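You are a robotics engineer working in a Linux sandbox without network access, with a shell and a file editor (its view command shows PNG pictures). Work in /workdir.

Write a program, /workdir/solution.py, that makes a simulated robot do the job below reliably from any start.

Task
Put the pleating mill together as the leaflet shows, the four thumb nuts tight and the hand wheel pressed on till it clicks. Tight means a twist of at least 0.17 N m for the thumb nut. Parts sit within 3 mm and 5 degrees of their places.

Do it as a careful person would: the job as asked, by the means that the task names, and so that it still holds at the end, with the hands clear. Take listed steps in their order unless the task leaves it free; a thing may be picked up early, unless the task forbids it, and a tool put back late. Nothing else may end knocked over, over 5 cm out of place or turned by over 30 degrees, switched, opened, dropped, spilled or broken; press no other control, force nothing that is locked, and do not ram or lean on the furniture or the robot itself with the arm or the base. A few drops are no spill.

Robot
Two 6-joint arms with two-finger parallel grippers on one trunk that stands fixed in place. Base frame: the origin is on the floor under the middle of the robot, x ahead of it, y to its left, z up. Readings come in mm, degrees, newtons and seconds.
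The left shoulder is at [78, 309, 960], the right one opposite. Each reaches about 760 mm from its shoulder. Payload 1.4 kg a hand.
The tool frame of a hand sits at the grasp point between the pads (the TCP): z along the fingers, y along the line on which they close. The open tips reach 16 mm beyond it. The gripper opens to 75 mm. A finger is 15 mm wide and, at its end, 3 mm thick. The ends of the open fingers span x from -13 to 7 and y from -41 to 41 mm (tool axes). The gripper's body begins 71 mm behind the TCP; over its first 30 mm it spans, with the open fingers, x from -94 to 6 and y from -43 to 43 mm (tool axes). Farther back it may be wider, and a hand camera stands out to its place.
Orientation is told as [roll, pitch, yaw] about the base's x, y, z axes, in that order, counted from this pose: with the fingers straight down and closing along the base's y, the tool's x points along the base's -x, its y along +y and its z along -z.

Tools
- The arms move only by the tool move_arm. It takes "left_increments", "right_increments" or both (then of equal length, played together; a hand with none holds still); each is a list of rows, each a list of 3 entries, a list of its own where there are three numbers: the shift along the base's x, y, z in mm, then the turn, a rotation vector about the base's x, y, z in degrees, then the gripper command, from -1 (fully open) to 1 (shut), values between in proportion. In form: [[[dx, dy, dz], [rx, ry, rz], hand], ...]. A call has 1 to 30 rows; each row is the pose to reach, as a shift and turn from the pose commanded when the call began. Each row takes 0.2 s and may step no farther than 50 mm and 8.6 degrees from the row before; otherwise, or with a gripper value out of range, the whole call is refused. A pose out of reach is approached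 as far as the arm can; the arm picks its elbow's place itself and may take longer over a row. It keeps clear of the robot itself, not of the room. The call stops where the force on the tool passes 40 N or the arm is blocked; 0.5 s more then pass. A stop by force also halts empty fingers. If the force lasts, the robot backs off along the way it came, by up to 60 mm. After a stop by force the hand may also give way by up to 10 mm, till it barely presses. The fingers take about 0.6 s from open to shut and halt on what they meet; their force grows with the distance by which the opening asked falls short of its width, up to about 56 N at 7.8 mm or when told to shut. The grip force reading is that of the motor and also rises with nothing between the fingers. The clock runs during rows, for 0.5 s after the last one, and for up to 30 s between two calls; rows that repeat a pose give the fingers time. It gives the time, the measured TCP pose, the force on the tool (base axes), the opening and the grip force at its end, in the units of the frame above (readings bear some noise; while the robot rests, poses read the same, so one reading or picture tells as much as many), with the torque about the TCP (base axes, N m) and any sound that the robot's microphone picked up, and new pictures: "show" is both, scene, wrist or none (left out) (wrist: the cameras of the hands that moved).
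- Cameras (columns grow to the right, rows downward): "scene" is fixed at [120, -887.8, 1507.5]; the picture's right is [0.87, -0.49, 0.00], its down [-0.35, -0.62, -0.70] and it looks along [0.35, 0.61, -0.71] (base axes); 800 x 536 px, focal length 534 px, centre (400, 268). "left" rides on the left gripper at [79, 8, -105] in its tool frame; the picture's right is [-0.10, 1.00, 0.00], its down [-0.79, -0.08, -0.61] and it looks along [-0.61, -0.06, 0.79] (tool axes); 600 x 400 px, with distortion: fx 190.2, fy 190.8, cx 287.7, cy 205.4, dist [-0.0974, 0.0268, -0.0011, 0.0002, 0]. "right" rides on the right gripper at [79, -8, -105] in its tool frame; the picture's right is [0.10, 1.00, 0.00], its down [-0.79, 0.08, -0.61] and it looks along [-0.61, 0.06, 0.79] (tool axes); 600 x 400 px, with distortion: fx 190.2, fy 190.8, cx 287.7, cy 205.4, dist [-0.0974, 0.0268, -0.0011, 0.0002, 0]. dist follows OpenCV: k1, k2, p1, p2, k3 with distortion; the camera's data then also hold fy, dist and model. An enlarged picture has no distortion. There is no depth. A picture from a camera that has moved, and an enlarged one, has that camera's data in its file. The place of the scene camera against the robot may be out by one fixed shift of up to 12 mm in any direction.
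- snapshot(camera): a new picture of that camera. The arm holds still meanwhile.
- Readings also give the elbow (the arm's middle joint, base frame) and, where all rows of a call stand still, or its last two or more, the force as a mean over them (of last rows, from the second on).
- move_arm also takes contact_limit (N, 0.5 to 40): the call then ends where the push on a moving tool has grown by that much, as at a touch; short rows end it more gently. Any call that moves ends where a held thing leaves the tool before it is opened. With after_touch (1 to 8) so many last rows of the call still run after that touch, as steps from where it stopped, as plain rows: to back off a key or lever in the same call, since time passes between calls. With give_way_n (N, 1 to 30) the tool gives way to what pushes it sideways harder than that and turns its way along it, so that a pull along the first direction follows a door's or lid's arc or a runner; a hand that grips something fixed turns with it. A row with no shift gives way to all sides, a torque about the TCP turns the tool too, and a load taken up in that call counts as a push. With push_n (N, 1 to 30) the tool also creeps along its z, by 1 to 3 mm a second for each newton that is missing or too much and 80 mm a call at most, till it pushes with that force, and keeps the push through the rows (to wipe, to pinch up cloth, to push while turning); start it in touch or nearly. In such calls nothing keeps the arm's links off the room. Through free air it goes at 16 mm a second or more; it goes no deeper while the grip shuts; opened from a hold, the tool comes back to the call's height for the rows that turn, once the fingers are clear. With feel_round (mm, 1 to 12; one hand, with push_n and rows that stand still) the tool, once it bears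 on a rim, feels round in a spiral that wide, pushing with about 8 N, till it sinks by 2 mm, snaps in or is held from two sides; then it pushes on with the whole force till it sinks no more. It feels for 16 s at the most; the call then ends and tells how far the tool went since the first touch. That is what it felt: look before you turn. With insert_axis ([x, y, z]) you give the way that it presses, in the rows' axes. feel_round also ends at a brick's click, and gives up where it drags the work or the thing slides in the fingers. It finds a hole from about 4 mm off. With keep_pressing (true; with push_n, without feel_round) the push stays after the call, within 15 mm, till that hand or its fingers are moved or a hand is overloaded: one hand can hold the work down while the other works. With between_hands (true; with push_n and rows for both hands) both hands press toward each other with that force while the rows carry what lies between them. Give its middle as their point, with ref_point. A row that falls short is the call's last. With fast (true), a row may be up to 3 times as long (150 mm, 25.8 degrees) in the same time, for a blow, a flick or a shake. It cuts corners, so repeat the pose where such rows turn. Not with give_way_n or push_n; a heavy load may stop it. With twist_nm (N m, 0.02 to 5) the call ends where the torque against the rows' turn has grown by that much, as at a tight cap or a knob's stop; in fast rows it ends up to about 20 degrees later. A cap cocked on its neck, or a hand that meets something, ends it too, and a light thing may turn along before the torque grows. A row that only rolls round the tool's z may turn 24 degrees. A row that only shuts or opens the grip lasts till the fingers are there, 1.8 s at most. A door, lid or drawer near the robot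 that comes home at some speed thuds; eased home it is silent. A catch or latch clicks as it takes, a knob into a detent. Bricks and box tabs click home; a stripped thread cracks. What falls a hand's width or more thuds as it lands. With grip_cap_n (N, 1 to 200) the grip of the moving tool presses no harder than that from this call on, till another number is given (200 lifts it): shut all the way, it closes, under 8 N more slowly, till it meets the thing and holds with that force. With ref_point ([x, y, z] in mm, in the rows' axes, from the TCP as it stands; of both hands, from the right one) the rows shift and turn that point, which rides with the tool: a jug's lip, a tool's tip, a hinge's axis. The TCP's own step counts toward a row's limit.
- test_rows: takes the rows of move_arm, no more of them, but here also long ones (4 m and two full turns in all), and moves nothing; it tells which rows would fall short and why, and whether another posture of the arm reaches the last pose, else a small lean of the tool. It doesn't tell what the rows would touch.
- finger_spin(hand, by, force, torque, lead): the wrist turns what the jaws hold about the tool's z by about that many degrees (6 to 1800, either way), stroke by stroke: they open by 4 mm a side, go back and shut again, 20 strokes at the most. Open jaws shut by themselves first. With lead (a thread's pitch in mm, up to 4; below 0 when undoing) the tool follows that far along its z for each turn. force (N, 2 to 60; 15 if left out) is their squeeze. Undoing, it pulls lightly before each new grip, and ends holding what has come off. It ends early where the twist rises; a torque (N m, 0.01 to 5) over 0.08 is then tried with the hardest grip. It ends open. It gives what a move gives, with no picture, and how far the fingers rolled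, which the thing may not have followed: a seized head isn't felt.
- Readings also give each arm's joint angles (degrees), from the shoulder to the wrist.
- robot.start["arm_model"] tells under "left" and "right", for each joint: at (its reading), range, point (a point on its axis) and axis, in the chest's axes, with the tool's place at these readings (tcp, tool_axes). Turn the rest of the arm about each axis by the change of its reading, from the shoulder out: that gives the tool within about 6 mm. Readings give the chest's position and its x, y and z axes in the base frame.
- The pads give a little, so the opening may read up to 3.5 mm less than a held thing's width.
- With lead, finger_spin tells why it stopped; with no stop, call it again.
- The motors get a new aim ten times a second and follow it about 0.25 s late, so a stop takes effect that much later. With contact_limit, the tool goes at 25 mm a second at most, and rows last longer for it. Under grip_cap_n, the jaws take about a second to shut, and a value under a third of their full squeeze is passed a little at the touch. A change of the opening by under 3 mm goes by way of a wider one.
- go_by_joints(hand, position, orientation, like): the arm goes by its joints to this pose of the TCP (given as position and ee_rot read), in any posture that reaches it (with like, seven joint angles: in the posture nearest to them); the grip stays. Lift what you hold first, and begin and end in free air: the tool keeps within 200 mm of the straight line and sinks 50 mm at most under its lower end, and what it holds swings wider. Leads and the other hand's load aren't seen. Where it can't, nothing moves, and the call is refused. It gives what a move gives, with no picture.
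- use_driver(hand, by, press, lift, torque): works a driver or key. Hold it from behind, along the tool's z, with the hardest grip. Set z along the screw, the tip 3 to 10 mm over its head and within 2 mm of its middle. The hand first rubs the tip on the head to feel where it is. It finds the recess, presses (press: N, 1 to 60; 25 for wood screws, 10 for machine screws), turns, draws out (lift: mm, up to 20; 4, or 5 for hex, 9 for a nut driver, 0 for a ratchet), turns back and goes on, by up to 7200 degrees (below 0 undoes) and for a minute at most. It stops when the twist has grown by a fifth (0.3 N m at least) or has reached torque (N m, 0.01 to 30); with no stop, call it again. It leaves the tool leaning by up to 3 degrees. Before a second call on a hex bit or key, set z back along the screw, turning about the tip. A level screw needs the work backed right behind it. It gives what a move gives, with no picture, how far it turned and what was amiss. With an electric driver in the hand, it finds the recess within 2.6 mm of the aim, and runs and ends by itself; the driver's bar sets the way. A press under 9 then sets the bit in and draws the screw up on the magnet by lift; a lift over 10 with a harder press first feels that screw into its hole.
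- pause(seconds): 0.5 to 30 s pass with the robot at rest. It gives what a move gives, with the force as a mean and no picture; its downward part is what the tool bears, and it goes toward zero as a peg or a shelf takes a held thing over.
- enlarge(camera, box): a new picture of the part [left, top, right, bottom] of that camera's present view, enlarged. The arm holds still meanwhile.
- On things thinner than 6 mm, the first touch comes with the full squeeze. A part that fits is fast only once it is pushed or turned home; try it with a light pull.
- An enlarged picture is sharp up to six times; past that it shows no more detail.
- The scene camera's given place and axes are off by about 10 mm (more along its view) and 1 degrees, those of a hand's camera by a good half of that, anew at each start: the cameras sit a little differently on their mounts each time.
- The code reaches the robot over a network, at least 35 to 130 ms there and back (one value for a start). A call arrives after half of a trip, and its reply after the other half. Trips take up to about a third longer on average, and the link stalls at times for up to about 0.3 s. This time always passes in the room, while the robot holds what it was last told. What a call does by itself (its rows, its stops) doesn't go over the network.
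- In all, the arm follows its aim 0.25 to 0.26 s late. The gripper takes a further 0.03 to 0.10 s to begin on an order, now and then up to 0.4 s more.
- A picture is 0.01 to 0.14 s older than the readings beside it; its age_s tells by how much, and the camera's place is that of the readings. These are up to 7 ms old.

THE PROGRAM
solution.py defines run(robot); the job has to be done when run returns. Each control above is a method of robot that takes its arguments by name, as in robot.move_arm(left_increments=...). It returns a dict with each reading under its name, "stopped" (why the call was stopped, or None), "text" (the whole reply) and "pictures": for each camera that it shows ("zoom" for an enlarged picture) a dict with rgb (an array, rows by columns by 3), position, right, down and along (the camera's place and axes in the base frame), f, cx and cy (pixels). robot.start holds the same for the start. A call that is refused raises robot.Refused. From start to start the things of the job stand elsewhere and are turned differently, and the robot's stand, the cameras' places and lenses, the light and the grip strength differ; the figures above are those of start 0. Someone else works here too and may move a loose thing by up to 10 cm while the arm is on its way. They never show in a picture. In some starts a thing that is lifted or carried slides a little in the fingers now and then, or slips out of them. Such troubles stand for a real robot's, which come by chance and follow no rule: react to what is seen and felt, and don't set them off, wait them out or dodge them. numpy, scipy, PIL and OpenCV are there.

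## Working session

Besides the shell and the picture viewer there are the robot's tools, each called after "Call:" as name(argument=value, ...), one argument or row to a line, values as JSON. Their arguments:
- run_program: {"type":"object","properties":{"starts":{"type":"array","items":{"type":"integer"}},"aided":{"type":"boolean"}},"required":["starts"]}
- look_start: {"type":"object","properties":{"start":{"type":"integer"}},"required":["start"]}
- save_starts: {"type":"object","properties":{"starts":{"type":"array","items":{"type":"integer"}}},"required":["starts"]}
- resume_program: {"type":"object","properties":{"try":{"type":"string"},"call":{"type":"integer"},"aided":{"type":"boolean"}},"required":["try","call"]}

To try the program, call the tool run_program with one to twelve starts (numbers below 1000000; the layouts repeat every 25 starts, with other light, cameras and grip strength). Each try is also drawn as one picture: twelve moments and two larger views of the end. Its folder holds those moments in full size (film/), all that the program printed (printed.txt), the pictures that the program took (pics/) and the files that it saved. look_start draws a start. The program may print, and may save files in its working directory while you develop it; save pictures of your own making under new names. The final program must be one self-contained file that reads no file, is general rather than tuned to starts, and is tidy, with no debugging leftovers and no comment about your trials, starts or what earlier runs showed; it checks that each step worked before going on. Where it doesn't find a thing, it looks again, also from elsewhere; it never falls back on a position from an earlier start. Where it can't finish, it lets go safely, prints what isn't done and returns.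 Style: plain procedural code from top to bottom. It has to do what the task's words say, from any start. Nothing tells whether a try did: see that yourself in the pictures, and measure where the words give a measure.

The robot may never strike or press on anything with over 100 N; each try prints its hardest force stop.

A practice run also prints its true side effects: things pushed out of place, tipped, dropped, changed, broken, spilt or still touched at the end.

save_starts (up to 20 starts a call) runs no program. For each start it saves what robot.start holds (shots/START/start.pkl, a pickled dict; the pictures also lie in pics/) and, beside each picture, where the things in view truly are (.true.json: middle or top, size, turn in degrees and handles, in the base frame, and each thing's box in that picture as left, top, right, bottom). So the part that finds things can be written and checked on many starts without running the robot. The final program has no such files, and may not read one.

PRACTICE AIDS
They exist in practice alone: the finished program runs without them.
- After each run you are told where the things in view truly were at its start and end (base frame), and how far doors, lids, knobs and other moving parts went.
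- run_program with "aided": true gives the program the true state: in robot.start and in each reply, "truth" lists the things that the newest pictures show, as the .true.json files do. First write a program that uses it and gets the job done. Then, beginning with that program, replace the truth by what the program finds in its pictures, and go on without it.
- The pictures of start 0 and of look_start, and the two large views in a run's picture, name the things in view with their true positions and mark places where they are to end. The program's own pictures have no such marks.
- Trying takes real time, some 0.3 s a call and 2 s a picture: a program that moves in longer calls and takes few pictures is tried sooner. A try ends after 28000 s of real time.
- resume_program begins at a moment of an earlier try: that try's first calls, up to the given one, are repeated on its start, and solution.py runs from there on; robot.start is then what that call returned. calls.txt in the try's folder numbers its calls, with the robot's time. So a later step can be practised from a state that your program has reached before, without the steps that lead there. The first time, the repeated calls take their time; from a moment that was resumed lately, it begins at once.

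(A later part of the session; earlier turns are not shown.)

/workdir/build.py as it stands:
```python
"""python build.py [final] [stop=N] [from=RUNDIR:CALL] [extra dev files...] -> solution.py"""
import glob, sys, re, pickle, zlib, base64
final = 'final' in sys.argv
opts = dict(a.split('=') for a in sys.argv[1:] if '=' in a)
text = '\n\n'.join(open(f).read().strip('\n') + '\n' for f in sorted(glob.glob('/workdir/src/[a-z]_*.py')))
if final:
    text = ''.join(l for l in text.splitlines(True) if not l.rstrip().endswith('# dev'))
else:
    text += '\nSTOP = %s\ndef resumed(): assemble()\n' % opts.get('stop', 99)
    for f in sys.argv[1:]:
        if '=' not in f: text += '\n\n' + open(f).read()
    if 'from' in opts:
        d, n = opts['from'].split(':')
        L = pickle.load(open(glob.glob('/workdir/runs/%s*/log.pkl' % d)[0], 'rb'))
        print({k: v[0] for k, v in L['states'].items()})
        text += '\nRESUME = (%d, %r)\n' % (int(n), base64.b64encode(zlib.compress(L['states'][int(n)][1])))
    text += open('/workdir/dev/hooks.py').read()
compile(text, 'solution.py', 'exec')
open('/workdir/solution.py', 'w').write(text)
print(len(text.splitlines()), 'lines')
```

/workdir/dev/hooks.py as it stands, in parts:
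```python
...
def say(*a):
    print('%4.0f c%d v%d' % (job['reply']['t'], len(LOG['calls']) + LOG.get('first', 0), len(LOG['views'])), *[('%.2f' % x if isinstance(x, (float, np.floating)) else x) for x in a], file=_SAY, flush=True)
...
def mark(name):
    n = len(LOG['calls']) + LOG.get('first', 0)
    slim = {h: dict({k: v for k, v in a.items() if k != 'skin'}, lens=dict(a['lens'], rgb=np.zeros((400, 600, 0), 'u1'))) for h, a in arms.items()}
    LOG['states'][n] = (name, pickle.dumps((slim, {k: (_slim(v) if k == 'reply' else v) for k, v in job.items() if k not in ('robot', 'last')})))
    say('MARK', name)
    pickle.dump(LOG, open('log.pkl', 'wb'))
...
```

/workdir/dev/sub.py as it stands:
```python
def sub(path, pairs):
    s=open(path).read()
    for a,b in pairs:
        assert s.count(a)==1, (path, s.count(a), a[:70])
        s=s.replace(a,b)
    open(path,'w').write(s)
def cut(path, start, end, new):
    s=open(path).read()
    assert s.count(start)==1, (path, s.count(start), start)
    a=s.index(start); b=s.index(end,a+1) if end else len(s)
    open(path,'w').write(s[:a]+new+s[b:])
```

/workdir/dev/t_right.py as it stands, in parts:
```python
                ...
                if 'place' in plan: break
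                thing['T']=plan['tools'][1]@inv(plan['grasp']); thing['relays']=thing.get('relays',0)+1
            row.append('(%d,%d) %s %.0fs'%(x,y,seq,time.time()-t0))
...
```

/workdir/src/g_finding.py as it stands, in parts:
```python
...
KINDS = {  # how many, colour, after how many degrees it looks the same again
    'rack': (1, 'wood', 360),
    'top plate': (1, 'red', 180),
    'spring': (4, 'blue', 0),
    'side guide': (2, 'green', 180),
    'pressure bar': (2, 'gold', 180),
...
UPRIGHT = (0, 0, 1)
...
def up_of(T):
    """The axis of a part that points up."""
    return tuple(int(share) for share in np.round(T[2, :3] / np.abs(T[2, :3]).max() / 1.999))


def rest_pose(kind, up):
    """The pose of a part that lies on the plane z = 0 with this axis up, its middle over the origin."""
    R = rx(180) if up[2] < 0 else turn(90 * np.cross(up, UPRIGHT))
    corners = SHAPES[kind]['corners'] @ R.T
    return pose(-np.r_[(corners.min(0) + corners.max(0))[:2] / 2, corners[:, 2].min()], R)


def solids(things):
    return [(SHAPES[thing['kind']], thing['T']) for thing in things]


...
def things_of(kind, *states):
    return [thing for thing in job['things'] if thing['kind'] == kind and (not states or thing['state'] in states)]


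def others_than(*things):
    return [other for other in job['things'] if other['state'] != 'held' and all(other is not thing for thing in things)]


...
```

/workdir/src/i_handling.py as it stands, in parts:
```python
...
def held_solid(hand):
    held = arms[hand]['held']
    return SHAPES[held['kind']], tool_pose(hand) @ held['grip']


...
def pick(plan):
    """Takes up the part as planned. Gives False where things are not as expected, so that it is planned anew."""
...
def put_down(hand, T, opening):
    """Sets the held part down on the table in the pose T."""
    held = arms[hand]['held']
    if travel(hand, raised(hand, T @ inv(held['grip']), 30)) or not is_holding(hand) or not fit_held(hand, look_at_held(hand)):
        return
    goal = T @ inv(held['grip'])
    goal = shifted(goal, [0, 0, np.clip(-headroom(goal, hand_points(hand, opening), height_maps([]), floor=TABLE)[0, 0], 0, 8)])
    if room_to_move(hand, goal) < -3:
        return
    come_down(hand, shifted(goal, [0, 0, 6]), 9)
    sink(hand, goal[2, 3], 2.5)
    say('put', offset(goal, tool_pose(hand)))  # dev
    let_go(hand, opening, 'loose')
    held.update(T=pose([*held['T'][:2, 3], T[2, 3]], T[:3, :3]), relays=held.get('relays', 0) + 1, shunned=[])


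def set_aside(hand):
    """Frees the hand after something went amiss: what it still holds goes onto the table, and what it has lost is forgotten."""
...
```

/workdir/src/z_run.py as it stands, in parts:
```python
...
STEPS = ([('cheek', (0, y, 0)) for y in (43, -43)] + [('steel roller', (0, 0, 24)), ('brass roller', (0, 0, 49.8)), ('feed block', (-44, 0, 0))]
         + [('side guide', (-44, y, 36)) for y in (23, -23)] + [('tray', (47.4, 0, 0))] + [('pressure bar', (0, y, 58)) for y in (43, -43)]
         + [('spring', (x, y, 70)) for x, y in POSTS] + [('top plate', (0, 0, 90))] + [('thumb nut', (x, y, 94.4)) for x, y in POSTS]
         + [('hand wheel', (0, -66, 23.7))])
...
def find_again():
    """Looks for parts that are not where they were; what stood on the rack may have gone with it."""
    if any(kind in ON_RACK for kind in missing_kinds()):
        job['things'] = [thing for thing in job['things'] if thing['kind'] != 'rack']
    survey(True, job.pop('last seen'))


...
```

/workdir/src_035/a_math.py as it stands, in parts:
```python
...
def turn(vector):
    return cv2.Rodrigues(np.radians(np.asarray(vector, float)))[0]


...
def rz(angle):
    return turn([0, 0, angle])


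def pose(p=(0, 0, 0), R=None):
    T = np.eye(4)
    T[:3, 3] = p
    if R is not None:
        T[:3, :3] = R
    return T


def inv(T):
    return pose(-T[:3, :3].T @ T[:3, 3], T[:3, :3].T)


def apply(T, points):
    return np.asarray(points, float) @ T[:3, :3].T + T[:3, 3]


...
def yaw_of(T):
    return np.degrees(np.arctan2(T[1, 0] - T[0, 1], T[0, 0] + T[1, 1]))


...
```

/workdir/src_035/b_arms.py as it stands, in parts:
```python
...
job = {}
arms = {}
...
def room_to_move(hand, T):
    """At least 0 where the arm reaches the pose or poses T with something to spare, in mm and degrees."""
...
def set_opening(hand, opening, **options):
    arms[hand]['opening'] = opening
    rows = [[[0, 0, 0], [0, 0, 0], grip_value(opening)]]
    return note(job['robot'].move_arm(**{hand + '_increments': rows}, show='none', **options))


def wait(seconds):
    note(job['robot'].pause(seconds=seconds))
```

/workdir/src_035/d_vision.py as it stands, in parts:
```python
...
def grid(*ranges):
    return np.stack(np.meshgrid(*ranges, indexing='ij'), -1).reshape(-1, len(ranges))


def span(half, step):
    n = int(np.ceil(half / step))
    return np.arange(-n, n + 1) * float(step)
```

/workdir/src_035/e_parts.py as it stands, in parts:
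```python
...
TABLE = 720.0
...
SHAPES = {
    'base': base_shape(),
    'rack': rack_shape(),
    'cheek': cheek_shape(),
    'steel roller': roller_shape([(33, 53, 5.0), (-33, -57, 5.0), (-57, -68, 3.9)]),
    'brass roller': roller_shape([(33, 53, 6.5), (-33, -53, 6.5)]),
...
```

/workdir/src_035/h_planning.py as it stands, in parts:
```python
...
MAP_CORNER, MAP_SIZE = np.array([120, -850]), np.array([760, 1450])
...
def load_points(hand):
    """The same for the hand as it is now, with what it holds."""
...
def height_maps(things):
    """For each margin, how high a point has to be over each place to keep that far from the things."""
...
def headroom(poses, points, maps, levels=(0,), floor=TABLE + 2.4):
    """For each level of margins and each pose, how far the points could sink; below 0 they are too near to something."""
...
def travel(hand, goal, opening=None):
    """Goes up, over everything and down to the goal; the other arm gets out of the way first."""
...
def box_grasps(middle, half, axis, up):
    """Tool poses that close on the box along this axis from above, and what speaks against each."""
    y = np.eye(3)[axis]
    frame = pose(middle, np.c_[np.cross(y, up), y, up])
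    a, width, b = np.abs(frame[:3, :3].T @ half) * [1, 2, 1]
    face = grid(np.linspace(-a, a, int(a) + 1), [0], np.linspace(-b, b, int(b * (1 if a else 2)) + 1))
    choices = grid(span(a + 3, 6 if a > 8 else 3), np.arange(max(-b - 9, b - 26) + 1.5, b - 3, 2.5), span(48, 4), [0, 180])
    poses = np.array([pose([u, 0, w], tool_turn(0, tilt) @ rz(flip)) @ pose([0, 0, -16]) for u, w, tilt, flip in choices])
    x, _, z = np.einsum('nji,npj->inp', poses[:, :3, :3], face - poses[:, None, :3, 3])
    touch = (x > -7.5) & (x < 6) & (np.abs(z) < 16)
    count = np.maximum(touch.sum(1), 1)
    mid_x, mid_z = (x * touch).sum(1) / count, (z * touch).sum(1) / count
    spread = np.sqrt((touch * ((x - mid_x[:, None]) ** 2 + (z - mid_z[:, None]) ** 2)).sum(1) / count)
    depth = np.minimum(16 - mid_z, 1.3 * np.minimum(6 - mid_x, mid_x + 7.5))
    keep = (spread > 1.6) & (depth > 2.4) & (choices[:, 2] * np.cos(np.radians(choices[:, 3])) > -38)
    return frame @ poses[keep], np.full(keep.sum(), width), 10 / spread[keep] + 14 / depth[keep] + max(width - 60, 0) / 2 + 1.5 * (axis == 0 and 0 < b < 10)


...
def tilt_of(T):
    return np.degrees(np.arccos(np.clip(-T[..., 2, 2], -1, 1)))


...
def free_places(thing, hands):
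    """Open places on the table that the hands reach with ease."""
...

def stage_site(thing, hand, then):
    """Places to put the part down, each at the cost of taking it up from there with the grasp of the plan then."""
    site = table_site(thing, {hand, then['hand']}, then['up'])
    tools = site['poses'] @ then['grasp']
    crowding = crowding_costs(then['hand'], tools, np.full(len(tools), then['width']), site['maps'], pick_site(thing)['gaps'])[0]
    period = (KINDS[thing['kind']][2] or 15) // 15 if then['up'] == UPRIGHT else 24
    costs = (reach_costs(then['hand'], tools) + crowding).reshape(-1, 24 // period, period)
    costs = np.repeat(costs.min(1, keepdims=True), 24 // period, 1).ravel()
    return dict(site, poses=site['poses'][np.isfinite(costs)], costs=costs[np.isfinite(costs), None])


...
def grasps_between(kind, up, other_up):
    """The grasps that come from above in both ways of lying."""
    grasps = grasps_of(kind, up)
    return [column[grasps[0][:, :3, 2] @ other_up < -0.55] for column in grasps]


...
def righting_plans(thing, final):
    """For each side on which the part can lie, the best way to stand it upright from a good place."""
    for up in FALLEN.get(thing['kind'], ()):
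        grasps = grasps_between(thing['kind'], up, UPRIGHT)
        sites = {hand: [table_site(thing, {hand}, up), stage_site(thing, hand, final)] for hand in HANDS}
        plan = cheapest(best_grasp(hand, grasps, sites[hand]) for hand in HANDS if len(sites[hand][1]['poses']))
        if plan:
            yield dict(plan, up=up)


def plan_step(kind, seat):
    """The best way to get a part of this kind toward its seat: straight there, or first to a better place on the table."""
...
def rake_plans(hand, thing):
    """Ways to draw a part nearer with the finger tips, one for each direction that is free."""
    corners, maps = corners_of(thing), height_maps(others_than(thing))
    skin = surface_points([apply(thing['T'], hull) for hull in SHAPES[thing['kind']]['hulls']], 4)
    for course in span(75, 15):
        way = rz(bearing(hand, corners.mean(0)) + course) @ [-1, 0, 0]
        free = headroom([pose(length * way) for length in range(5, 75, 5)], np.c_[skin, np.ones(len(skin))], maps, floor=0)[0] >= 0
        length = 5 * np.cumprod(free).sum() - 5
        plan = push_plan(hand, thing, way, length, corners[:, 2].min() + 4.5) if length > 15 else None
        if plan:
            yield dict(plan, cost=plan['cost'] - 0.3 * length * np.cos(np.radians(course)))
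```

```bash
cd /workdir; cat > /tmp/e.py <<'EOF'
exec(open('dev/sub.py').read())
sub('src/g_finding.py', [
('''def solids(things):
''','''def settled(kind, T):
    """The pose into which a part that is set down leaning falls."""
    rest, corners = rest_pose(kind, up_of(T)), apply(T, SHAPES[kind]['corners'])
    return pose([*apply(T, inv(rest)[:3, 3])[:2], corners[:, 2].min()], rz(yaw_of(T @ inv(rest)))) @ rest


def solids(things):
'''),
])
sub('src/h_planning.py', [
('''def stage_site(thing, hand, then):
    """Places to put the part down, each at the cost of taking it up from there with the grasp of the plan then."""
''','''def stage_site(thing, hand, then, up):
    """Places to put the part down, each at the cost of taking it up from there with the grasp of the plan then.

    A part that lay with another axis up may be left leaning, and falls the rest of the way by itself."""
'''),
('''    return dict(site, poses=site['poses'][np.isfinite(costs)], costs=costs[np.isfinite(costs), None])
''','''    poses, costs = site['poses'][np.isfinite(costs)], costs[np.isfinite(costs), None]
    if up != then['up']:
        rest, lean = rest_pose(thing['kind'], then['up']), pose(R=turn(20 * np.cross(up, then['up'])))
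        lift = pose([0, 0, -apply(rest @ lean, SHAPES[thing['kind']]['corners'])[:, 2].min()])
        poses, costs = np.vstack([poses, lift @ poses @ lean]), np.vstack([costs, costs + 3])
    return dict(site, poses=poses, costs=costs)
'''),
("grasps[0][:, :3, 2] @ other_up < -0.55","grasps[0][:, :3, 2] @ other_up < -0.4"),
("stage_site(thing, hand, then)\n    if not keep","stage_site(thing, hand, then, up)\n    if not keep"),
("stage_site(thing, hand, final)]","stage_site(thing, hand, final, up)]"),
('''        length = 5 * np.cumprod(free).sum() - 5
''','''        cells = (corners.mean(0) + np.arange(25, 95, 5)[:, None] * way)[:, :2] - MAP_CORNER
        length = 5 * np.cumprod(free & job['table'][tuple(cells.astype(int).T)]).sum() - 5
'''),
('''one for each direction that is free."""''','''one for each direction that is free and keeps it on the table."""'''),
])
sub('src/i_handling.py', [
("    held.update(T=pose([*held['T'][:2, 3], T[2, 3]], T[:3, :3]), relays=","    held.update(T=settled(held['kind'], pose([*held['T'][:2, 3], T[2, 3]], T[:3, :3])), relays="),
])
EOF
python /tmp/e.py; sed -i "s/thing\['T'\]=plan\['tools'\]\[1\]@inv(plan\['grasp'\]);/seq+='L%.0f '%(np.degrees(np.arccos((plan['tools'][1]@inv(plan['grasp']))[2,:3]@up_of(plan['tools'][1]@inv(plan['grasp']))-1e-9))); thing['T']=settled(kind,plan['tools'][1]@inv(plan['grasp']));/" dev/t_right.py; export OMP_NUM_THREADS=1; (python dev/t_right.py 035_start58 'side guide' 'pressure bar' spring > /tmp/o1 2>&1 &  python dev/t_right.py 035_start58 'thumb nut' > /tmp/o2 2>&1; wait); cat /tmp/o1 /tmp/o2
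```

```text
side guide (0, 1, 0) (497,167) 17,L0 24,L20 8, 9s | (376,39) 18,L20 8, 3s | (452,62) 22a,L20 8, 3s | (435,37) 22a,L20 8, 3s
pressure bar (0, 1, 0) (491,187) 23,L20 8, 5s | (599,-424) 25,L20 8, 2s | (484,-409) 23,L20 8, 2s | (435,95) 23,L20 8, 3s
spring (1, 0, 0) (497,39) X 2s | (390,105) X 2s | (571,176) X 1s | (376,-12) X 1s
thumb nut (1, 0, 0) (497,167) 13,L20 4, 4s | (475,88) 14,L0 19,L20 4, 9s | (507,-432) 14,L20 4, 2s | (435,37) 14,L0 19,L20 4, 9s
thumb nut (0, 0, -1) (491,187) 25,L20 19,L20 4, 7s | (439,-345) 25,L20 19,L20 4, 6s | (525,54) 25,L20 19,L20 4, 8s | (599,-424) 27,L20 19,L20 4, 5s
```

```bash
cd /workdir; cat > /tmp/e.py <<'EOF'
exec(open('dev/sub.py').read())
sub('src/h_planning.py', [
('''    choices = grid(span(a + 3, 6 if a > 8 else 3), np.arange(max(-b - 9, b - 26) + 1.5, b - 3, 2.5), span(48, 4), [0, 180])
''','''    heights = np.arange(max(-b - 9, b - 26) + 1.5, b - 3, 2.5) if b else [-7.5, -5, -3, -1.5]
    choices = grid(span(a + 3, 6 if a > 8 else 3), heights, span(48, 4), [0, 180])
'''),
])
EOF
python /tmp/e.py; export OMP_NUM_THREADS=1; (python dev/t_right.py 035_start58 spring > /tmp/o1 2>&1 &  timeout 400 python dev/t_right.py 035_start58 'tray' > /tmp/o2 2>&1; wait); cat /tmp/o1 /tmp/o2
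```

```text
spring (1, 0, 0) (497,167) 16,L20 4, 4s | (376,39) 17,L20 4, 3s | (452,62) 17,L0 20,L20 4, 7s | (435,37) 17,L0 20,L20 4, 8s
tray (0, 1, 0) (497,167) 23a,L20 9, 12s | (376,39) 15,L20 9, 9s | (452,62) 19a,L20 9, 8s | (435,37) 19a,L20 9, 8s
tray (1, 0, 0) (491,187) 15,L20 9, 7s | (599,-424) 12,L0 21,L20 9, 14s | (484,-409) 18,L20 9, 6s | (435,95) 23a,L20 9, 9s
tray (0, 0, -1) (497,39) 17,L0 21,L20 9, 17s | (390,105) 16,L0 21,L20 9, 16s | (571,176) 16,L0 21,L20 9, 12s | (376,-12) 16,L0 21,L20 9, 14s
```

```bash
cd /workdir; sed -i 's/2.5) if b else \[-7.5, -5, -3, -1.5\]/2.5) if b or up[2] else [-7.5, -5, -3, -1.5]/' src/h_planning.py; cat > dev/x_right.py <<'EOF'
# harness: tips parts over on the table and practises standing them up again
def assemble():
    rng = np.random.default_rng(int(job['reply']['t'] * 1e3) % 99991)
    for kind in RIGHT_KINDS:
        seat = pose([p for k, p in STEPS if k == kind][-1])
        mark('tip ' + kind)
        for thing in job['things']:
            if thing.pop('hid', 0): thing['state'] = 'loose'
        picked = False
        for attempt in range(3):
            if 'last seen' in job: find_again()
            plan = plan_step(kind, seat) if things_of(kind, 'loose') else None
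            if plan is None or plan['cost'] > 25: break
            picked = pick(plan)
            if picked: break
            if arms[plan['hand']]['held'] is not None: set_aside(plan['hand'])
        if not picked: continue
        hand, thing = plan['hand'], plan['thing']
        for other in things_of(kind, 'loose'): other.update(state='fixed', hid=1)
        places = sorted(free_places(thing, {hand}), key=lambda p: -p[0])
        x, y = places[0]
        best = None
        for k in range(400):
            axis = rz(rng.uniform(0, 360))[:, 0] if not KINDS[kind][2] or kind == 'tray' else np.array([rng.choice([-1, 1.0]), 0, 0])
            T = pose([x, y, TABLE + 45], rz(rng.uniform(0, 360)) @ turn(axis * rng.uniform(55, 75))) @ inv(thing['grip'])
            if room_to_move(hand, T) > 10 and tilt_of(T) < 58 and headroom(T, load_points(hand), height_maps(others_than()), (2,))[0, 0] > 0:
                best = T; break
        if best is None:
            set_aside(hand); continue
        travel(hand, best)
        was = arms[hand]['opening']
        set_opening(hand, min(thing['width'] + 25, 75)); wait(0.5); set_opening(hand, was)
        say('DROP', kind, held_solid(hand)[1][:3, 3])
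        set_aside(hand)
        result = 'FAILED'
        for attempt in range(6):
            if 'last seen' in job: find_again()
            if not things_of(kind, 'loose'): result = 'LOST'; break
            thing = things_of(kind, 'loose')[0]
            if up_of(thing['T']) == UPRIGHT and attempt == 0: result = 'FELL UPRIGHT'; break
            plan = plan_step(kind, seat)
            if plan is None: result = 'NO PLAN'; break
            hand = plan['hand']
            say('PLAN', kind, hand, up_of(thing['T']), plan.get('askew'), plan['cost'], plan['width'], plan['grasp'][:3, 3], [(T[:3, 3], round(tilt_of(T))) for T in plan['tools']], np.array(plan['openings']))
            upright = up_of(thing['T']) == UPRIGHT
            if not pick(plan):
                thing['shunned'] = thing.get('shunned', []) + [plan['tools'][0]]
            elif upright:
                result = 'RIGHTED %d' % attempt
            else:
                put_down(hand, plan['tools'][1] @ inv(plan['grasp']), plan['openings'][1])
            if arms[hand]['held'] is not None: set_aside(hand)
            if 'RIGHTED' in result: break
        say('RESULT', kind, result); print(kind, result, end='; ')
    job['done'] = 20
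RIGHT_KINDS = ['spring', 'thumb nut', 'side guide', 'pressure bar', 'spring', 'thumb nut']
EOF
python build.py dev/x_right.py
```

```text
2478 lines
```

Call:
run_program(
  starts=[278,281,283,284],
)

```text
start 278: the program ran to its end; ended at 439 s after 244 calls; force stops 0; side effects: none; picture: runs/037_start278/film.png
truly, at the start (base frame, mm): steel roller middle [534.0, -268.0, 743.0], turned -9.0 degrees; brass roller middle [591.0, -275.0, 745.0], turned -14.0 degrees; slotted cheek middle [458.0, 289.0, 749.0], turned -67.0 degrees; pressure bar middle [476.0, 121.0, 726.0], turned 63.0 degrees; side guide middle [390.0, 231.0, 728.0], turned -87.0 degrees; slotted cheek middle [650.0, -109.0, 749.0], turned 121.0 degrees; pressure bar middle [576.0, 121.0, 726.0], turned -140.0 degrees; side guide middle [383.0, 156.0, 728.0], turned 178.0 degrees; feed block middle [636.0, 236.0, 738.0], turned -138.0 degrees; catch tray middle [681.0, -443.0, 731.0], turned 26.0 degrees; top plate middle [356.0, -126.0, 732.0], turned -9.0 degrees; die spring middle [458.0, 236.0, 730.0], turned 178.0 degrees; die spring middle [550.0, 37.0, 730.0], turned 26.0 degrees; die spring middle [453.0, 28.0, 730.0], turned -8.0 degrees; die spring middle [410.0, 49.0, 730.0], turned 127.0 degrees; hand wheel middle [475.0, -246.0, 747.0], turned 98.0 degrees
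truly, at the end (base frame, mm): steel roller middle [534.0, -268.0, 743.0], turned -9.0 degrees; brass roller middle [591.0, -275.0, 745.0], turned -14.0 degrees; slotted cheek middle [458.0, 289.0, 749.0], turned -67.0 degrees; pressure bar middle [520.0, 207.0, 726.0], turned 54.0 degrees; side guide middle [390.0, 231.0, 728.0], turned -87.0 degrees; slotted cheek middle [650.0, -109.0, 749.0], turned 121.0 degrees; pressure bar middle [576.0, 121.0, 726.0], turned -140.0 degrees; side guide middle [380.0, 37.0, 728.0], turned 91.0 degrees; feed block middle [636.0, 236.0, 738.0], turned -138.0 degrees; catch tray middle [681.0, -443.0, 731.0], turned 26.0 degrees; top plate middle [356.0, -126.0, 732.0], turned -9.0 degrees; die spring middle [458.0, 236.0, 730.0], turned 178.0 degrees; die spring middle [550.0, 37.0, 730.0], turned 26.0 degrees; die spring middle [453.0, 28.0, 730.0], turned -8.0 degrees; die spring middle [363.0, -34.0, 730.0], turned -59.0 degrees; hand wheel middle [475.0, -246.0, 747.0], turned 98.0 degrees
spring FELL UPRIGHT; thumb nut FELL UPRIGHT; pressure bar FELL UPRIGHT; spring RIGHTED 1; thumb nut FELL UPRIGHT; The mill is put together: the nuts are tight and the wheel has clicked on.
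wall 459 cpu 80 views 86

start 281: the program ran to its end; ended at 633 s after 347 calls; force stops 0; side effects: none; picture: runs/037_start281/film.png
truly, at the start (base frame, mm): steel roller middle [608.0, -275.0, 743.0], turned 25.0 degrees; brass roller middle [659.0, -249.0, 745.0], turned 20.0 degrees; slotted cheek middle [684.0, -45.0, 749.0], turned -135.0 degrees; pressure bar middle [526.0, 136.0, 726.0], turned 88.0 degrees; side guide middle [351.0, 258.0, 728.0], turned -85.0 degrees; slotted cheek middle [458.0, 56.0, 749.0], turned 167.0 degrees; pressure bar middle [356.0, 96.0, 726.0], turned 164.0 degrees; side guide middle [505.0, 81.0, 728.0], turned -167.0 degrees; feed block middle [655.0, 210.0, 738.0], turned -48.0 degrees; catch tray middle [585.0, -503.0, 731.0], turned -94.0 degrees; top plate middle [445.0, -546.0, 732.0], turned 53.0 degrees; die spring middle [510.0, 199.0, 730.0], turned 112.0 degrees; die spring middle [368.0, -134.0, 730.0], turned 125.0 degrees; die spring middle [577.0, 261.0, 730.0], turned 164.0 degrees; die spring middle [454.0, 210.0, 730.0], turned 29.0 degrees; hand wheel middle [547.0, -290.0, 747.0], turned 132.0 degrees
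truly, at the end (base frame, mm): steel roller middle [608.0, -275.0, 743.0], turned 25.0 degrees; brass roller middle [659.0, -249.0, 745.0], turned 20.0 degrees; slotted cheek middle [684.0, -45.0, 749.0], turned -135.0 degrees; pressure bar middle [526.0, 136.0, 726.0], turned 88.0 degrees; side guide middle [436.0, 146.0, 728.0], turned 166.0 degrees; slotted cheek middle [458.0, 56.0, 749.0], turned 167.0 degrees; pressure bar middle [515.0, -429.0, 726.0], turned -134.0 degrees; side guide middle [505.0, 81.0, 728.0], turned -167.0 degrees; feed block middle [655.0, 210.0, 738.0], turned -48.0 degrees; catch tray middle [585.0, -503.0, 731.0], turned -94.0 degrees; top plate middle [445.0, -546.0, 732.0], turned 53.0 degrees; die spring middle [510.0, 199.0, 730.0], turned 112.0 degrees; die spring middle [377.0, 22.0, 730.0], turned 46.0 degrees; die spring middle [577.0, 261.0, 730.0], turned 164.0 degrees; die spring middle [454.0, 210.0, 730.0], turned 29.0 degrees; hand wheel middle [547.0, -290.0, 747.0], turned 132.0 degrees
spring FELL UPRIGHT; thumb nut RIGHTED 2; pressure bar FELL UPRIGHT; spring RIGHTED 1; thumb nut RIGHTED 1; The mill is put together: the nuts are tight and the wheel has clicked on.
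wall 630 cpu 110 views 115

start 283: the program ran to its end; ended at 591 s after 345 calls; force stops 0; side effects: none; picture: runs/037_start283/film.png
truly, at the start (base frame, mm): steel roller middle [591.0, -322.0, 743.0], turned -5.0 degrees; brass roller middle [649.0, -325.0, 745.0], turned -10.0 degrees; slotted cheek middle [403.0, 87.0, 749.0], turned 39.0 degrees; pressure bar middle [403.0, 226.0, 726.0], turned 118.0 degrees; side guide middle [518.0, 261.0, 728.0], turned 170.0 degrees; slotted cheek middle [675.0, -70.0, 749.0], turned 27.0 degrees; pressure bar middle [336.0, 169.0, 726.0], turned -177.0 degrees; side guide middle [355.0, 296.0, 728.0], turned 14.0 degrees; feed block middle [598.0, 155.0, 738.0], turned -78.0 degrees; catch tray middle [590.0, -469.0, 731.0], turned 10.0 degrees; top plate middle [373.0, -405.0, 732.0], turned -116.0 degrees; die spring middle [444.0, -208.0, 730.0], turned 57.0 degrees; die spring middle [335.0, -133.0, 730.0], turned 125.0 degrees; die spring middle [584.0, 87.0, 730.0], turned -136.0 degrees; die spring middle [648.0, 3.0, 730.0], turned 160.0 degrees; hand wheel middle [531.0, -304.0, 747.0], turned 101.0 degrees
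truly, at the end (base frame, mm): steel roller middle [591.0, -322.0, 743.0], turned 151.0 degrees; brass roller middle [649.0, -325.0, 745.0], turned -10.0 degrees; slotted cheek middle [403.0, 87.0, 749.0], turned 39.0 degrees; pressure bar middle [403.0, 226.0, 726.0], turned 118.0 degrees; side guide middle [464.0, 230.0, 728.0], turned 158.0 degrees; slotted cheek middle [675.0, -70.0, 749.0], turned 27.0 degrees; pressure bar middle [488.0, -195.0, 726.0], turned 55.0 degrees; side guide middle [435.0, 155.0, 728.0], turned -15.0 degrees; feed block middle [598.0, 155.0, 738.0], turned -78.0 degrees; catch tray middle [590.0, -469.0, 731.0], turned 10.0 degrees; top plate middle [373.0, -405.0, 732.0], turned -116.0 degrees; die spring middle [467.0, -433.0, 730.0], turned -120.0 degrees; die spring middle [368.0, 13.0, 730.0], turned -45.0 degrees; die spring middle [584.0, 87.0, 730.0], turned -136.0 degrees; die spring middle [648.0, 3.0, 730.0], turned 160.0 degrees; hand wheel middle [531.0, -304.0, 747.0], turned 101.0 degrees
spring RIGHTED 1; thumb nut RIGHTED 1; pressure bar FELL UPRIGHT; spring RIGHTED 1; thumb nut RIGHTED 1; The mill is put together: the nuts are tight and the wheel has clicked on.
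wall 598 cpu 91 views 114

start 284: the program ran to its end; ended at 630 s after 337 calls; force stops 0; side effects: none; picture: runs/037_start284/film.png
truly, at the start (base frame, mm): steel roller middle [528.0, -317.0, 743.0], turned 21.0 degrees; brass roller middle [581.0, -294.0, 745.0], turned 16.0 degrees; slotted cheek middle [397.0, 154.0, 749.0], turned -169.0 degrees; pressure bar middle [489.0, 141.0, 726.0], turned -157.0 degrees; side guide middle [661.0, 40.0, 728.0], turned 66.0 degrees; slotted cheek middle [687.0, -149.0, 749.0], turned -111.0 degrees; pressure bar middle [539.0, 342.0, 726.0], turned -97.0 degrees; side guide middle [545.0, 227.0, 728.0], turned -96.0 degrees; feed block middle [671.0, 187.0, 738.0], turned -1.0 degrees; catch tray middle [400.0, -494.0, 731.0], turned -158.0 degrees; top plate middle [353.0, -325.0, 732.0], turned 100.0 degrees; die spring middle [440.0, 291.0, 730.0], turned -154.0 degrees; die spring middle [340.0, 59.0, 730.0], turned 118.0 degrees; die spring middle [648.0, -25.0, 730.0], turned 39.0 degrees; die spring middle [405.0, 289.0, 730.0], turned -113.0 degrees; hand wheel middle [466.0, -327.0, 747.0], turned 127.0 degrees
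truly, at the end (base frame, mm): steel roller middle [528.0, -317.0, 743.0], turned 21.0 degrees; brass roller middle [581.0, -294.0, 745.0], turned 16.0 degrees; slotted cheek middle [397.0, 154.0, 749.0], turned -169.0 degrees; pressure bar middle [480.0, 168.0, 726.0], turned 150.0 degrees; side guide middle [661.0, 40.0, 728.0], turned 66.0 degrees; slotted cheek middle [687.0, -149.0, 749.0], turned -111.0 degrees; pressure bar middle [539.0, 342.0, 726.0], turned -97.0 degrees; side guide middle [517.0, 249.0, 728.0], turned -180.0 degrees; feed block middle [671.0, 187.0, 738.0], turned -1.0 degrees; catch tray middle [400.0, -494.0, 731.0], turned -158.0 degrees; top plate middle [353.0, -325.0, 732.0], turned 100.0 degrees; die spring middle [440.0, 291.0, 730.0], turned -154.0 degrees; die spring middle [385.0, 31.0, 730.0], turned -45.0 degrees; die spring middle [648.0, -25.0, 730.0], turned 39.0 degrees; die spring middle [405.0, 289.0, 730.0], turned -113.0 degrees; hand wheel middle [466.0, -327.0, 747.0], turned 127.0 degrees
spring RIGHTED 1; thumb nut FELL UPRIGHT; pressure bar FELL UPRIGHT; spring RIGHTED 2; thumb nut RIGHTED 1; The mill is put together: the nuts are tight and the wheel has clicked on.
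wall 611 cpu 99 views 106
```

```bash
cd /workdir
python build.py; rm -rf src_038; cp -r src src_038; rm -rf runs/035*/pics runs/037*/pics; df -h /workdir | tail -1
```

```text
2420 lines
/dev/vda        252G  3.0G   79G   4% /
```

Call:
run_program(
  starts=[12,13,14,15,16,17,18,19],
)

```text
start 12: the program ran to its end; ended at 1723 s after 1084 calls; force stops 0; side effects: none; picture: runs/038_start12/film.png
truly, at the start (base frame, mm): steel roller middle [526.0, -310.0, 743.0], turned 2.0 degrees; brass roller middle [583.0, -306.0, 745.0], turned -3.0 degrees; slotted cheek middle [650.0, -72.0, 749.0], turned -152.0 degrees; pressure bar middle [417.0, 31.0, 726.0], turned -36.0 degrees; side guide middle [355.0, 26.0, 728.0], turned -166.0 degrees; slotted cheek middle [527.0, 252.0, 749.0], turned 158.0 degrees; pressure bar middle [583.0, 23.0, 726.0], turned -117.0 degrees; side guide middle [584.0, 213.0, 728.0], turned -165.0 degrees; feed block middle [453.0, 126.0, 738.0], turned 6.0 degrees; catch tray middle [469.0, -458.0, 731.0], turned -101.0 degrees; top plate middle [355.0, -282.0, 732.0], turned -87.0 degrees; die spring middle [413.0, 304.0, 730.0], turned 57.0 degrees; die spring middle [553.0, 134.0, 730.0], turned -66.0 degrees; die spring middle [474.0, 249.0, 730.0], turned 131.0 degrees; die spring middle [510.0, 45.0, 730.0], turned -51.0 degrees; hand wheel middle [463.0, -299.0, 747.0], turned 109.0 degrees
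truly, at the end (base frame, mm): steel roller middle [506.0, -87.0, 756.0], turned 0.0 degrees; brass roller middle [506.0, -80.0, 782.0], turned -180.0 degrees; slotted cheek middle [506.0, -123.0, 761.0], turned -90.0 degrees; pressure bar middle [505.0, -123.0, 795.0], turned -90.0 degrees; side guide middle [461.0, -57.0, 776.0], turned 90.0 degrees; slotted cheek middle [505.0, -37.0, 761.0], turned 90.0 degrees; pressure bar middle [504.0, -37.0, 795.0], turned -90.0 degrees; side guide middle [461.0, -103.0, 776.0], turned -90.0 degrees; feed block middle [461.0, -79.0, 750.0], turned 90.0 degrees; catch tray middle [552.0, -80.0, 743.0], turned 91.0 degrees; top plate middle [506.0, -80.0, 834.0], turned -90.0 degrees; die spring middle [479.0, -123.0, 811.0], turned 127.0 degrees; die spring middle [531.0, -123.0, 811.0], turned -156.0 degrees; die spring middle [479.0, -36.0, 811.0], turned 101.0 degrees; die spring middle [531.0, -36.0, 811.0], turned -61.0 degrees; hand wheel middle [506.0, -145.0, 756.0], turned 180.0 degrees
The mill is put together: the nuts are tight and the wheel has clicked on.
wall 2036 cpu 161 views 324

start 13: the program ran to its end; ended at 1946 s after 1142 calls; force stops 0; side effects: none; picture: runs/038_start13/film.png
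truly, at the start (base frame, mm): steel roller middle [559.0, -377.0, 743.0], turned 21.0 degrees; brass roller middle [612.0, -354.0, 745.0], turned 16.0 degrees; slotted cheek middle [615.0, 170.0, 749.0], turned -155.0 degrees; pressure bar middle [678.0, -132.0, 726.0], turned -28.0 degrees; side guide middle [453.0, 233.0, 728.0], turned 44.0 degrees; slotted cheek middle [692.0, 236.0, 749.0], turned -99.0 degrees; pressure bar middle [578.0, -28.0, 726.0], turned -111.0 degrees; side guide middle [508.0, 27.0, 728.0], turned 111.0 degrees; feed block middle [486.0, 100.0, 738.0], turned 160.0 degrees; catch tray middle [374.0, -395.0, 731.0], turned 5.0 degrees; top plate middle [416.0, -532.0, 732.0], turned -131.0 degrees; die spring middle [388.0, 249.0, 730.0], turned 115.0 degrees; die spring middle [361.0, -102.0, 730.0], turned 101.0 degrees; die spring middle [323.0, -3.0, 730.0], turned 72.0 degrees; die spring middle [492.0, -18.0, 730.0], turned -156.0 degrees; hand wheel middle [496.0, -387.0, 747.0], turned 127.0 degrees
truly, at the end (base frame, mm): steel roller middle [505.0, -137.0, 756.0], turned 0.0 degrees; brass roller middle [504.0, -130.0, 782.0], turned 0.0 degrees; slotted cheek middle [505.0, -88.0, 761.0], turned 90.0 degrees; pressure bar middle [505.0, -174.0, 795.0], turned -90.0 degrees; side guide middle [461.0, -153.0, 776.0], turned 90.0 degrees; slotted cheek middle [504.0, -173.0, 761.0], turned 90.0 degrees; pressure bar middle [504.0, -88.0, 795.0], turned -90.0 degrees; side guide middle [461.0, -107.0, 776.0], turned 90.0 degrees; feed block middle [461.0, -130.0, 750.0], turned 90.0 degrees; catch tray middle [552.0, -130.0, 743.0], turned 90.0 degrees; top plate middle [504.0, -131.0, 834.0], turned -90.0 degrees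; die spring middle [479.0, -174.0, 811.0], turned 156.0 degrees; die spring middle [531.0, -87.0, 811.0], turned 59.0 degrees; die spring middle [530.0, -173.0, 811.0], turned 0.0 degrees; die spring middle [479.0, -87.0, 811.0], turned -168.0 degrees; hand wheel middle [505.0, -196.0, 756.0], turned 0.0 degrees
The mill is put together: the nuts are tight and the wheel has clicked on.
wall 2308 cpu 178 views 372

start 14: the program ran to its end; ended at 2062 s after 1240 calls; force stops 0; side effects: none; picture: runs/038_start14/film.png
truly, at the start (base frame, mm): steel roller middle [550.0, -167.0, 743.0], turned 5.0 degrees; brass roller middle [607.0, -160.0, 745.0], turned 0.0 degrees; slotted cheek middle [499.0, 117.0, 749.0], turned 140.0 degrees; pressure bar middle [372.0, -113.0, 726.0], turned 178.0 degrees; side guide middle [485.0, 225.0, 728.0], turned 93.0 degrees; slotted cheek middle [341.0, 140.0, 749.0], turned 76.0 degrees; pressure bar middle [498.0, 296.0, 726.0], turned 23.0 degrees; side guide middle [614.0, 110.0, 728.0], turned 84.0 degrees; feed block middle [630.0, 354.0, 738.0], turned 51.0 degrees; catch tray middle [507.0, -311.0, 731.0], turned -44.0 degrees; top plate middle [381.0, -229.0, 732.0], turned 7.0 degrees; die spring middle [644.0, 5.0, 730.0], turned 158.0 degrees; die spring middle [569.0, 204.0, 730.0], turned 86.0 degrees; die spring middle [419.0, 132.0, 730.0], turned -102.0 degrees; die spring middle [372.0, 288.0, 730.0], turned -97.0 degrees; hand wheel middle [487.0, -159.0, 747.0], turned 111.0 degrees
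truly, at the end (base frame, mm): steel roller middle [506.0, 14.0, 756.0], turned 0.0 degrees; brass roller middle [505.0, 21.0, 782.0], turned -180.0 degrees; slotted cheek middle [506.0, -23.0, 761.0], turned -90.0 degrees; pressure bar middle [504.0, 64.0, 795.0], turned -90.0 degrees; side guide middle [461.0, 43.0, 776.0], turned 90.0 degrees; slotted cheek middle [505.0, 64.0, 761.0], turned 90.0 degrees; pressure bar middle [504.0, -22.0, 795.0], turned 90.0 degrees; side guide middle [461.0, -3.0, 776.0], turned 90.0 degrees; feed block middle [461.0, 20.0, 750.0], turned 90.0 degrees; catch tray middle [552.0, 20.0, 743.0], turned 90.0 degrees; top plate middle [506.0, 20.0, 834.0], turned 90.0 degrees; die spring middle [479.0, -23.0, 811.0], turned 91.0 degrees; die spring middle [479.0, 63.0, 811.0], turned -131.0 degrees; die spring middle [531.0, -23.0, 811.0], turned -107.0 degrees; die spring middle [531.0, 63.0, 811.0], turned -78.0 degrees; hand wheel middle [506.0, -45.0, 756.0], turned 180.0 degrees
The mill is put together: the nuts are tight and the wheel has clicked on.
wall 2447 cpu 219 views 398

start 15: the program ran to its end; ended at 1768 s after 1118 calls; force stops 0; side effects: none; picture: runs/038_start15/film.png
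truly, at the start (base frame, mm): steel roller middle [496.0, -204.0, 743.0], turned 6.0 degrees; brass roller middle [553.0, -195.0, 745.0], turned 1.0 degrees; slotted cheek middle [499.0, 374.0, 749.0], turned 57.0 degrees; pressure bar middle [663.0, -48.0, 726.0], turned -21.0 degrees; side guide middle [377.0, -27.0, 728.0], turned 122.0 degrees; slotted cheek middle [663.0, 143.0, 749.0], turned -41.0 degrees; pressure bar middle [522.0, 132.0, 726.0], turned -87.0 degrees; side guide middle [718.0, 202.0, 728.0], turned -80.0 degrees; feed block middle [498.0, 266.0, 738.0], turned 48.0 degrees; catch tray middle [513.0, -369.0, 731.0], turned -42.0 degrees; top plate middle [372.0, -400.0, 732.0], turned 53.0 degrees; die spring middle [370.0, 155.0, 730.0], turned -150.0 degrees; die spring middle [451.0, 103.0, 730.0], turned -6.0 degrees; die spring middle [418.0, 206.0, 730.0], turned 103.0 degrees; die spring middle [328.0, 405.0, 730.0], turned -117.0 degrees; hand wheel middle [433.0, -198.0, 747.0], turned 113.0 degrees
truly, at the end (base frame, mm): steel roller middle [506.0, 13.0, 756.0], turned 180.0 degrees; brass roller middle [506.0, 21.0, 782.0], turned 0.0 degrees; slotted cheek middle [506.0, 63.0, 761.0], turned 90.0 degrees; pressure bar middle [504.0, -24.0, 795.0], turned -90.0 degrees; side guide middle [461.0, 42.0, 776.0], turned 90.0 degrees; slotted cheek middle [506.0, -24.0, 761.0], turned -90.0 degrees; pressure bar middle [505.0, 63.0, 795.0], turned -90.0 degrees; side guide middle [461.0, -3.0, 776.0], turned -91.0 degrees; feed block middle [461.0, 20.0, 750.0], turned 90.0 degrees; catch tray middle [553.0, 20.0, 743.0], turned 89.0 degrees; top plate middle [506.0, 19.0, 834.0], turned 90.0 degrees; die spring middle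 [531.0, 63.0, 811.0], turned -100.0 degrees; die spring middle [479.0, 63.0, 811.0], turned 132.0 degrees; die spring middle [531.0, -23.0, 811.0], turned 123.0 degrees; die spring middle [479.0, -23.0, 811.0], turned -86.0 degrees; hand wheel middle [505.0, -46.0, 756.0], turned 0.0 degrees
The mill is put together: the nuts are tight and the wheel has clicked on.
wall 2188 cpu 168 views 359

start 16: the program ran to its end; ended at 1681 s after 949 calls; force stops 0; side effects: none; picture: runs/038_start16/film.png
truly, at the start (base frame, mm): steel roller middle [560.0, -223.0, 743.0], turned 18.0 degrees; brass roller middle [614.0, -203.0, 745.0], turned 13.0 degrees; slotted cheek middle [698.0, 349.0, 749.0], turned -60.0 degrees; pressure bar middle [642.0, 144.0, 726.0], turned -50.0 degrees; side guide middle [440.0, 329.0, 728.0], turned 10.0 degrees; slotted cheek middle [367.0, 254.0, 749.0], turned 73.0 degrees; pressure bar middle [386.0, -102.0, 726.0], turned 38.0 degrees; side guide middle [440.0, 435.0, 728.0], turned -82.0 degrees; feed block middle [538.0, 160.0, 738.0], turned -113.0 degrees; catch tray middle [547.0, -377.0, 731.0], turned 152.0 degrees; top plate middle [366.0, -219.0, 732.0], turned -75.0 degrees; die spring middle [342.0, 16.0, 730.0], turned 35.0 degrees; die spring middle [672.0, 203.0, 730.0], turned -76.0 degrees; die spring middle [478.0, 227.0, 730.0], turned 126.0 degrees; die spring middle [373.0, 201.0, 730.0], turned 36.0 degrees; hand wheel middle [497.0, -230.0, 747.0], turned 125.0 degrees
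truly, at the end (base frame, mm): steel roller middle [505.0, 12.0, 756.0], turned 0.0 degrees; brass roller middle [505.0, 20.0, 782.0], turned 1.0 degrees; slotted cheek middle [506.0, -23.0, 761.0], turned -89.0 degrees; pressure bar middle [506.0, -23.0, 795.0], turned -90.0 degrees; side guide middle [461.0, -3.0, 776.0], turned 90.0 degrees; slotted cheek middle [505.0, 63.0, 761.0], turned 90.0 degrees; pressure bar middle [505.0, 63.0, 795.0], turned 90.0 degrees; side guide middle [461.0, 43.0, 776.0], turned -91.0 degrees; feed block middle [461.0, 20.0, 750.0], turned -91.0 degrees; catch tray middle [552.0, 20.0, 743.0], turned 90.0 degrees; top plate middle [505.0, 19.0, 834.0], turned -90.0 degrees; die spring middle [531.0, -23.0, 811.0], turned 77.0 degrees; die spring middle [479.0, -23.0, 811.0], turned -65.0 degrees; die spring middle [479.0, 64.0, 811.0], turned 13.0 degrees; die spring middle [531.0, 63.0, 811.0], turned -37.0 degrees; hand wheel middle [497.0, -230.0, 747.0], turned -168.0 degrees
solution.py:1608: RuntimeWarning: overflow encountered in scalar subtract
  length = 5 * np.cumprod(free & job['table'][tuple(cells.astype(int).T)]).sum() - 5
solution.py:1589: RuntimeWarning: overflow encountered in scalar add
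  path = np.array([starts + pose(share * (length + 8) * way) - np.eye(4) for share in np.linspace(0, 1, 5)])
Not done: thumb nut, hand wheel
wall 2016 cpu 270 views 295

start 17: the program ran to its end; ended at 1738 s after 1063 calls; force stops 0; side effects: none; picture: runs/038_start17/film.png
truly, at the start (base frame, mm): steel roller middle [594.0, -284.0, 743.0], turned 21.0 degrees; brass roller middle [647.0, -261.0, 745.0], turned 16.0 degrees; slotted cheek middle [480.0, 173.0, 749.0], turned 3.0 degrees; pressure bar middle [668.0, 55.0, 726.0], turned -163.0 degrees; side guide middle [378.0, -89.0, 728.0], turned -131.0 degrees; slotted cheek middle [347.0, -11.0, 749.0], turned 140.0 degrees; pressure bar middle [594.0, 347.0, 726.0], turned 151.0 degrees; side guide middle [394.0, 138.0, 728.0], turned 68.0 degrees; feed block middle [617.0, 158.0, 738.0], turned -75.0 degrees; catch tray middle [660.0, -118.0, 731.0], turned 139.0 degrees; top plate middle [414.0, -382.0, 732.0], turned -3.0 degrees; die spring middle [458.0, -186.0, 730.0], turned 166.0 degrees; die spring middle [339.0, 231.0, 730.0], turned 120.0 degrees; die spring middle [528.0, 271.0, 730.0], turned 147.0 degrees; die spring middle [534.0, 139.0, 730.0], turned -25.0 degrees; hand wheel middle [532.0, -294.0, 747.0], turned 127.0 degrees
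truly, at the end (base frame, mm): steel roller middle [506.0, -36.0, 756.0], turned 0.0 degrees; brass roller middle [506.0, -29.0, 782.0], turned 0.0 degrees; slotted cheek middle [505.0, -73.0, 761.0], turned -90.0 degrees; pressure bar middle [505.0, -74.0, 795.0], turned 90.0 degrees; side guide middle [461.0, -53.0, 776.0], turned -91.0 degrees; slotted cheek middle [506.0, 13.0, 761.0], turned -90.0 degrees; pressure bar middle [505.0, 13.0, 795.0], turned 90.0 degrees; side guide middle [461.0, -7.0, 776.0], turned 90.0 degrees; feed block middle [461.0, -30.0, 750.0], turned -90.0 degrees; catch tray middle [552.0, -30.0, 743.0], turned -90.0 degrees; top plate middle [506.0, -31.0, 834.0], turned -90.0 degrees; die spring middle [531.0, -73.0, 811.0], turned 117.0 degrees; die spring middle [531.0, 13.0, 811.0], turned 80.0 degrees; die spring middle [479.0, 13.0, 811.0], turned 15.0 degrees; die spring middle [479.0, -73.0, 811.0], turned 24.0 degrees; hand wheel middle [505.0, -95.0, 756.0], turned 0.0 degrees
The mill is put together: the nuts are tight and the wheel has clicked on.
wall 2123 cpu 168 views 333

start 18: the program ran to its end; ended at 1638 s after 1051 calls; force stops 2, the hardest at 40 N; side effects: none; picture: runs/038_start18/film.png
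truly, at the start (base frame, mm): steel roller middle [528.0, -250.0, 743.0], turned 3.0 degrees; brass roller middle [585.0, -245.0, 745.0], turned -2.0 degrees; slotted cheek middle [632.0, 129.0, 749.0], turned 75.0 degrees; pressure bar middle [462.0, 349.0, 726.0], turned 56.0 degrees; side guide middle [587.0, 235.0, 728.0], turned -89.0 degrees; slotted cheek middle [672.0, -100.0, 749.0], turned 95.0 degrees; pressure bar middle [664.0, 45.0, 726.0], turned -151.0 degrees; side guide middle [616.0, 305.0, 728.0], turned -4.0 degrees; feed block middle [432.0, 174.0, 738.0], turned 173.0 degrees; catch tray middle [486.0, -365.0, 731.0], turned 96.0 degrees; top plate middle [373.0, -268.0, 732.0], turned -83.0 degrees; die spring middle [350.0, 17.0, 730.0], turned -117.0 degrees; die spring middle [428.0, 230.0, 730.0], turned 160.0 degrees; die spring middle [562.0, 367.0, 730.0], turned -78.0 degrees; die spring middle [530.0, 172.0, 730.0], turned -162.0 degrees; hand wheel middle [465.0, -240.0, 747.0], turned 109.0 degrees
truly, at the end (base frame, mm): steel roller middle [506.0, 11.0, 756.0], turned 0.0 degrees; brass roller middle [505.0, 21.0, 782.0], turned 0.0 degrees; slotted cheek middle [505.0, 63.0, 761.0], turned 90.0 degrees; pressure bar middle [505.0, 63.0, 795.0], turned 90.0 degrees; side guide middle [461.0, 43.0, 776.0], turned -90.0 degrees; slotted cheek middle [506.0, -23.0, 761.0], turned 90.0 degrees; pressure bar middle [506.0, -23.0, 795.0], turned -90.0 degrees; side guide middle [461.0, -3.0, 776.0], turned -91.0 degrees; feed block middle [461.0, 20.0, 750.0], turned -91.0 degrees; catch tray middle [553.0, 19.0, 743.0], turned -89.0 degrees; top plate middle [506.0, 19.0, 834.0], turned -90.0 degrees; die spring middle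 [531.0, 63.0, 811.0], turned 24.0 degrees; die spring middle [531.0, -23.0, 811.0], turned 53.0 degrees; die spring middle [479.0, -23.0, 811.0], turned -58.0 degrees; die spring middle [479.0, 63.0, 811.0], turned 18.0 degrees; hand wheel middle [465.0, -240.0, 747.0], turned -2.0 degrees
Not done: thumb nut, hand wheel
wall 2012 cpu 155 views 337

start 19: the program ran to its end; ended at 1855 s after 1117 calls; force stops 0; side effects: none; picture: runs/038_start19/film.png
truly, at the start (base frame, mm): steel roller middle [480.0, -378.0, 743.0], turned -4.0 degrees; brass roller middle [537.0, -380.0, 745.0], turned -9.0 degrees; slotted cheek middle [475.0, 173.0, 749.0], turned -1.0 degrees; pressure bar middle [396.0, -186.0, 726.0], turned -1.0 degrees; side guide middle [562.0, -32.0, 728.0], turned 87.0 degrees; slotted cheek middle [511.0, 268.0, 749.0], turned 97.0 degrees; pressure bar middle [435.0, 39.0, 726.0], turned -4.0 degrees; side guide middle [424.0, 153.0, 728.0], turned 68.0 degrees; feed block middle [643.0, 169.0, 738.0], turned 60.0 degrees; catch tray middle [513.0, -503.0, 731.0], turned -98.0 degrees; top plate middle [403.0, -554.0, 732.0], turned -176.0 degrees; die spring middle [562.0, -263.0, 730.0], turned -125.0 degrees; die spring middle [388.0, -74.0, 730.0], turned 135.0 degrees; die spring middle [312.0, 262.0, 730.0], turned -77.0 degrees; die spring middle [538.0, 64.0, 730.0], turned -99.0 degrees; hand wheel middle [419.0, -360.0, 747.0], turned 102.0 degrees
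truly, at the end (base frame, mm): steel roller middle [505.0, -136.0, 756.0], turned 180.0 degrees; brass roller middle [505.0, -129.0, 782.0], turned 1.0 degrees; slotted cheek middle [506.0, -87.0, 761.0], turned -90.0 degrees; pressure bar middle [505.0, -174.0, 795.0], turned -90.0 degrees; side guide middle [461.0, -153.0, 776.0], turned 90.0 degrees; slotted cheek middle [505.0, -173.0, 761.0], turned -90.0 degrees; pressure bar middle [505.0, -87.0, 795.0], turned -90.0 degrees; side guide middle [461.0, -107.0, 776.0], turned 90.0 degrees; feed block middle [461.0, -130.0, 750.0], turned 90.0 degrees; catch tray middle [552.0, -131.0, 743.0], turned 90.0 degrees; top plate middle [504.0, -130.0, 834.0], turned 90.0 degrees; die spring middle [531.0, -173.0, 811.0], turned -125.0 degrees; die spring middle [531.0, -87.0, 811.0], turned 154.0 degrees; die spring middle [479.0, -87.0, 811.0], turned -176.0 degrees; die spring middle [479.0, -173.0, 811.0], turned 171.0 degrees; hand wheel middle [505.0, -195.0, 756.0], turned 0.0 degrees
The mill is put together: the nuts are tight and the wheel has clicked on.
wall 2239 cpu 198 views 379
```

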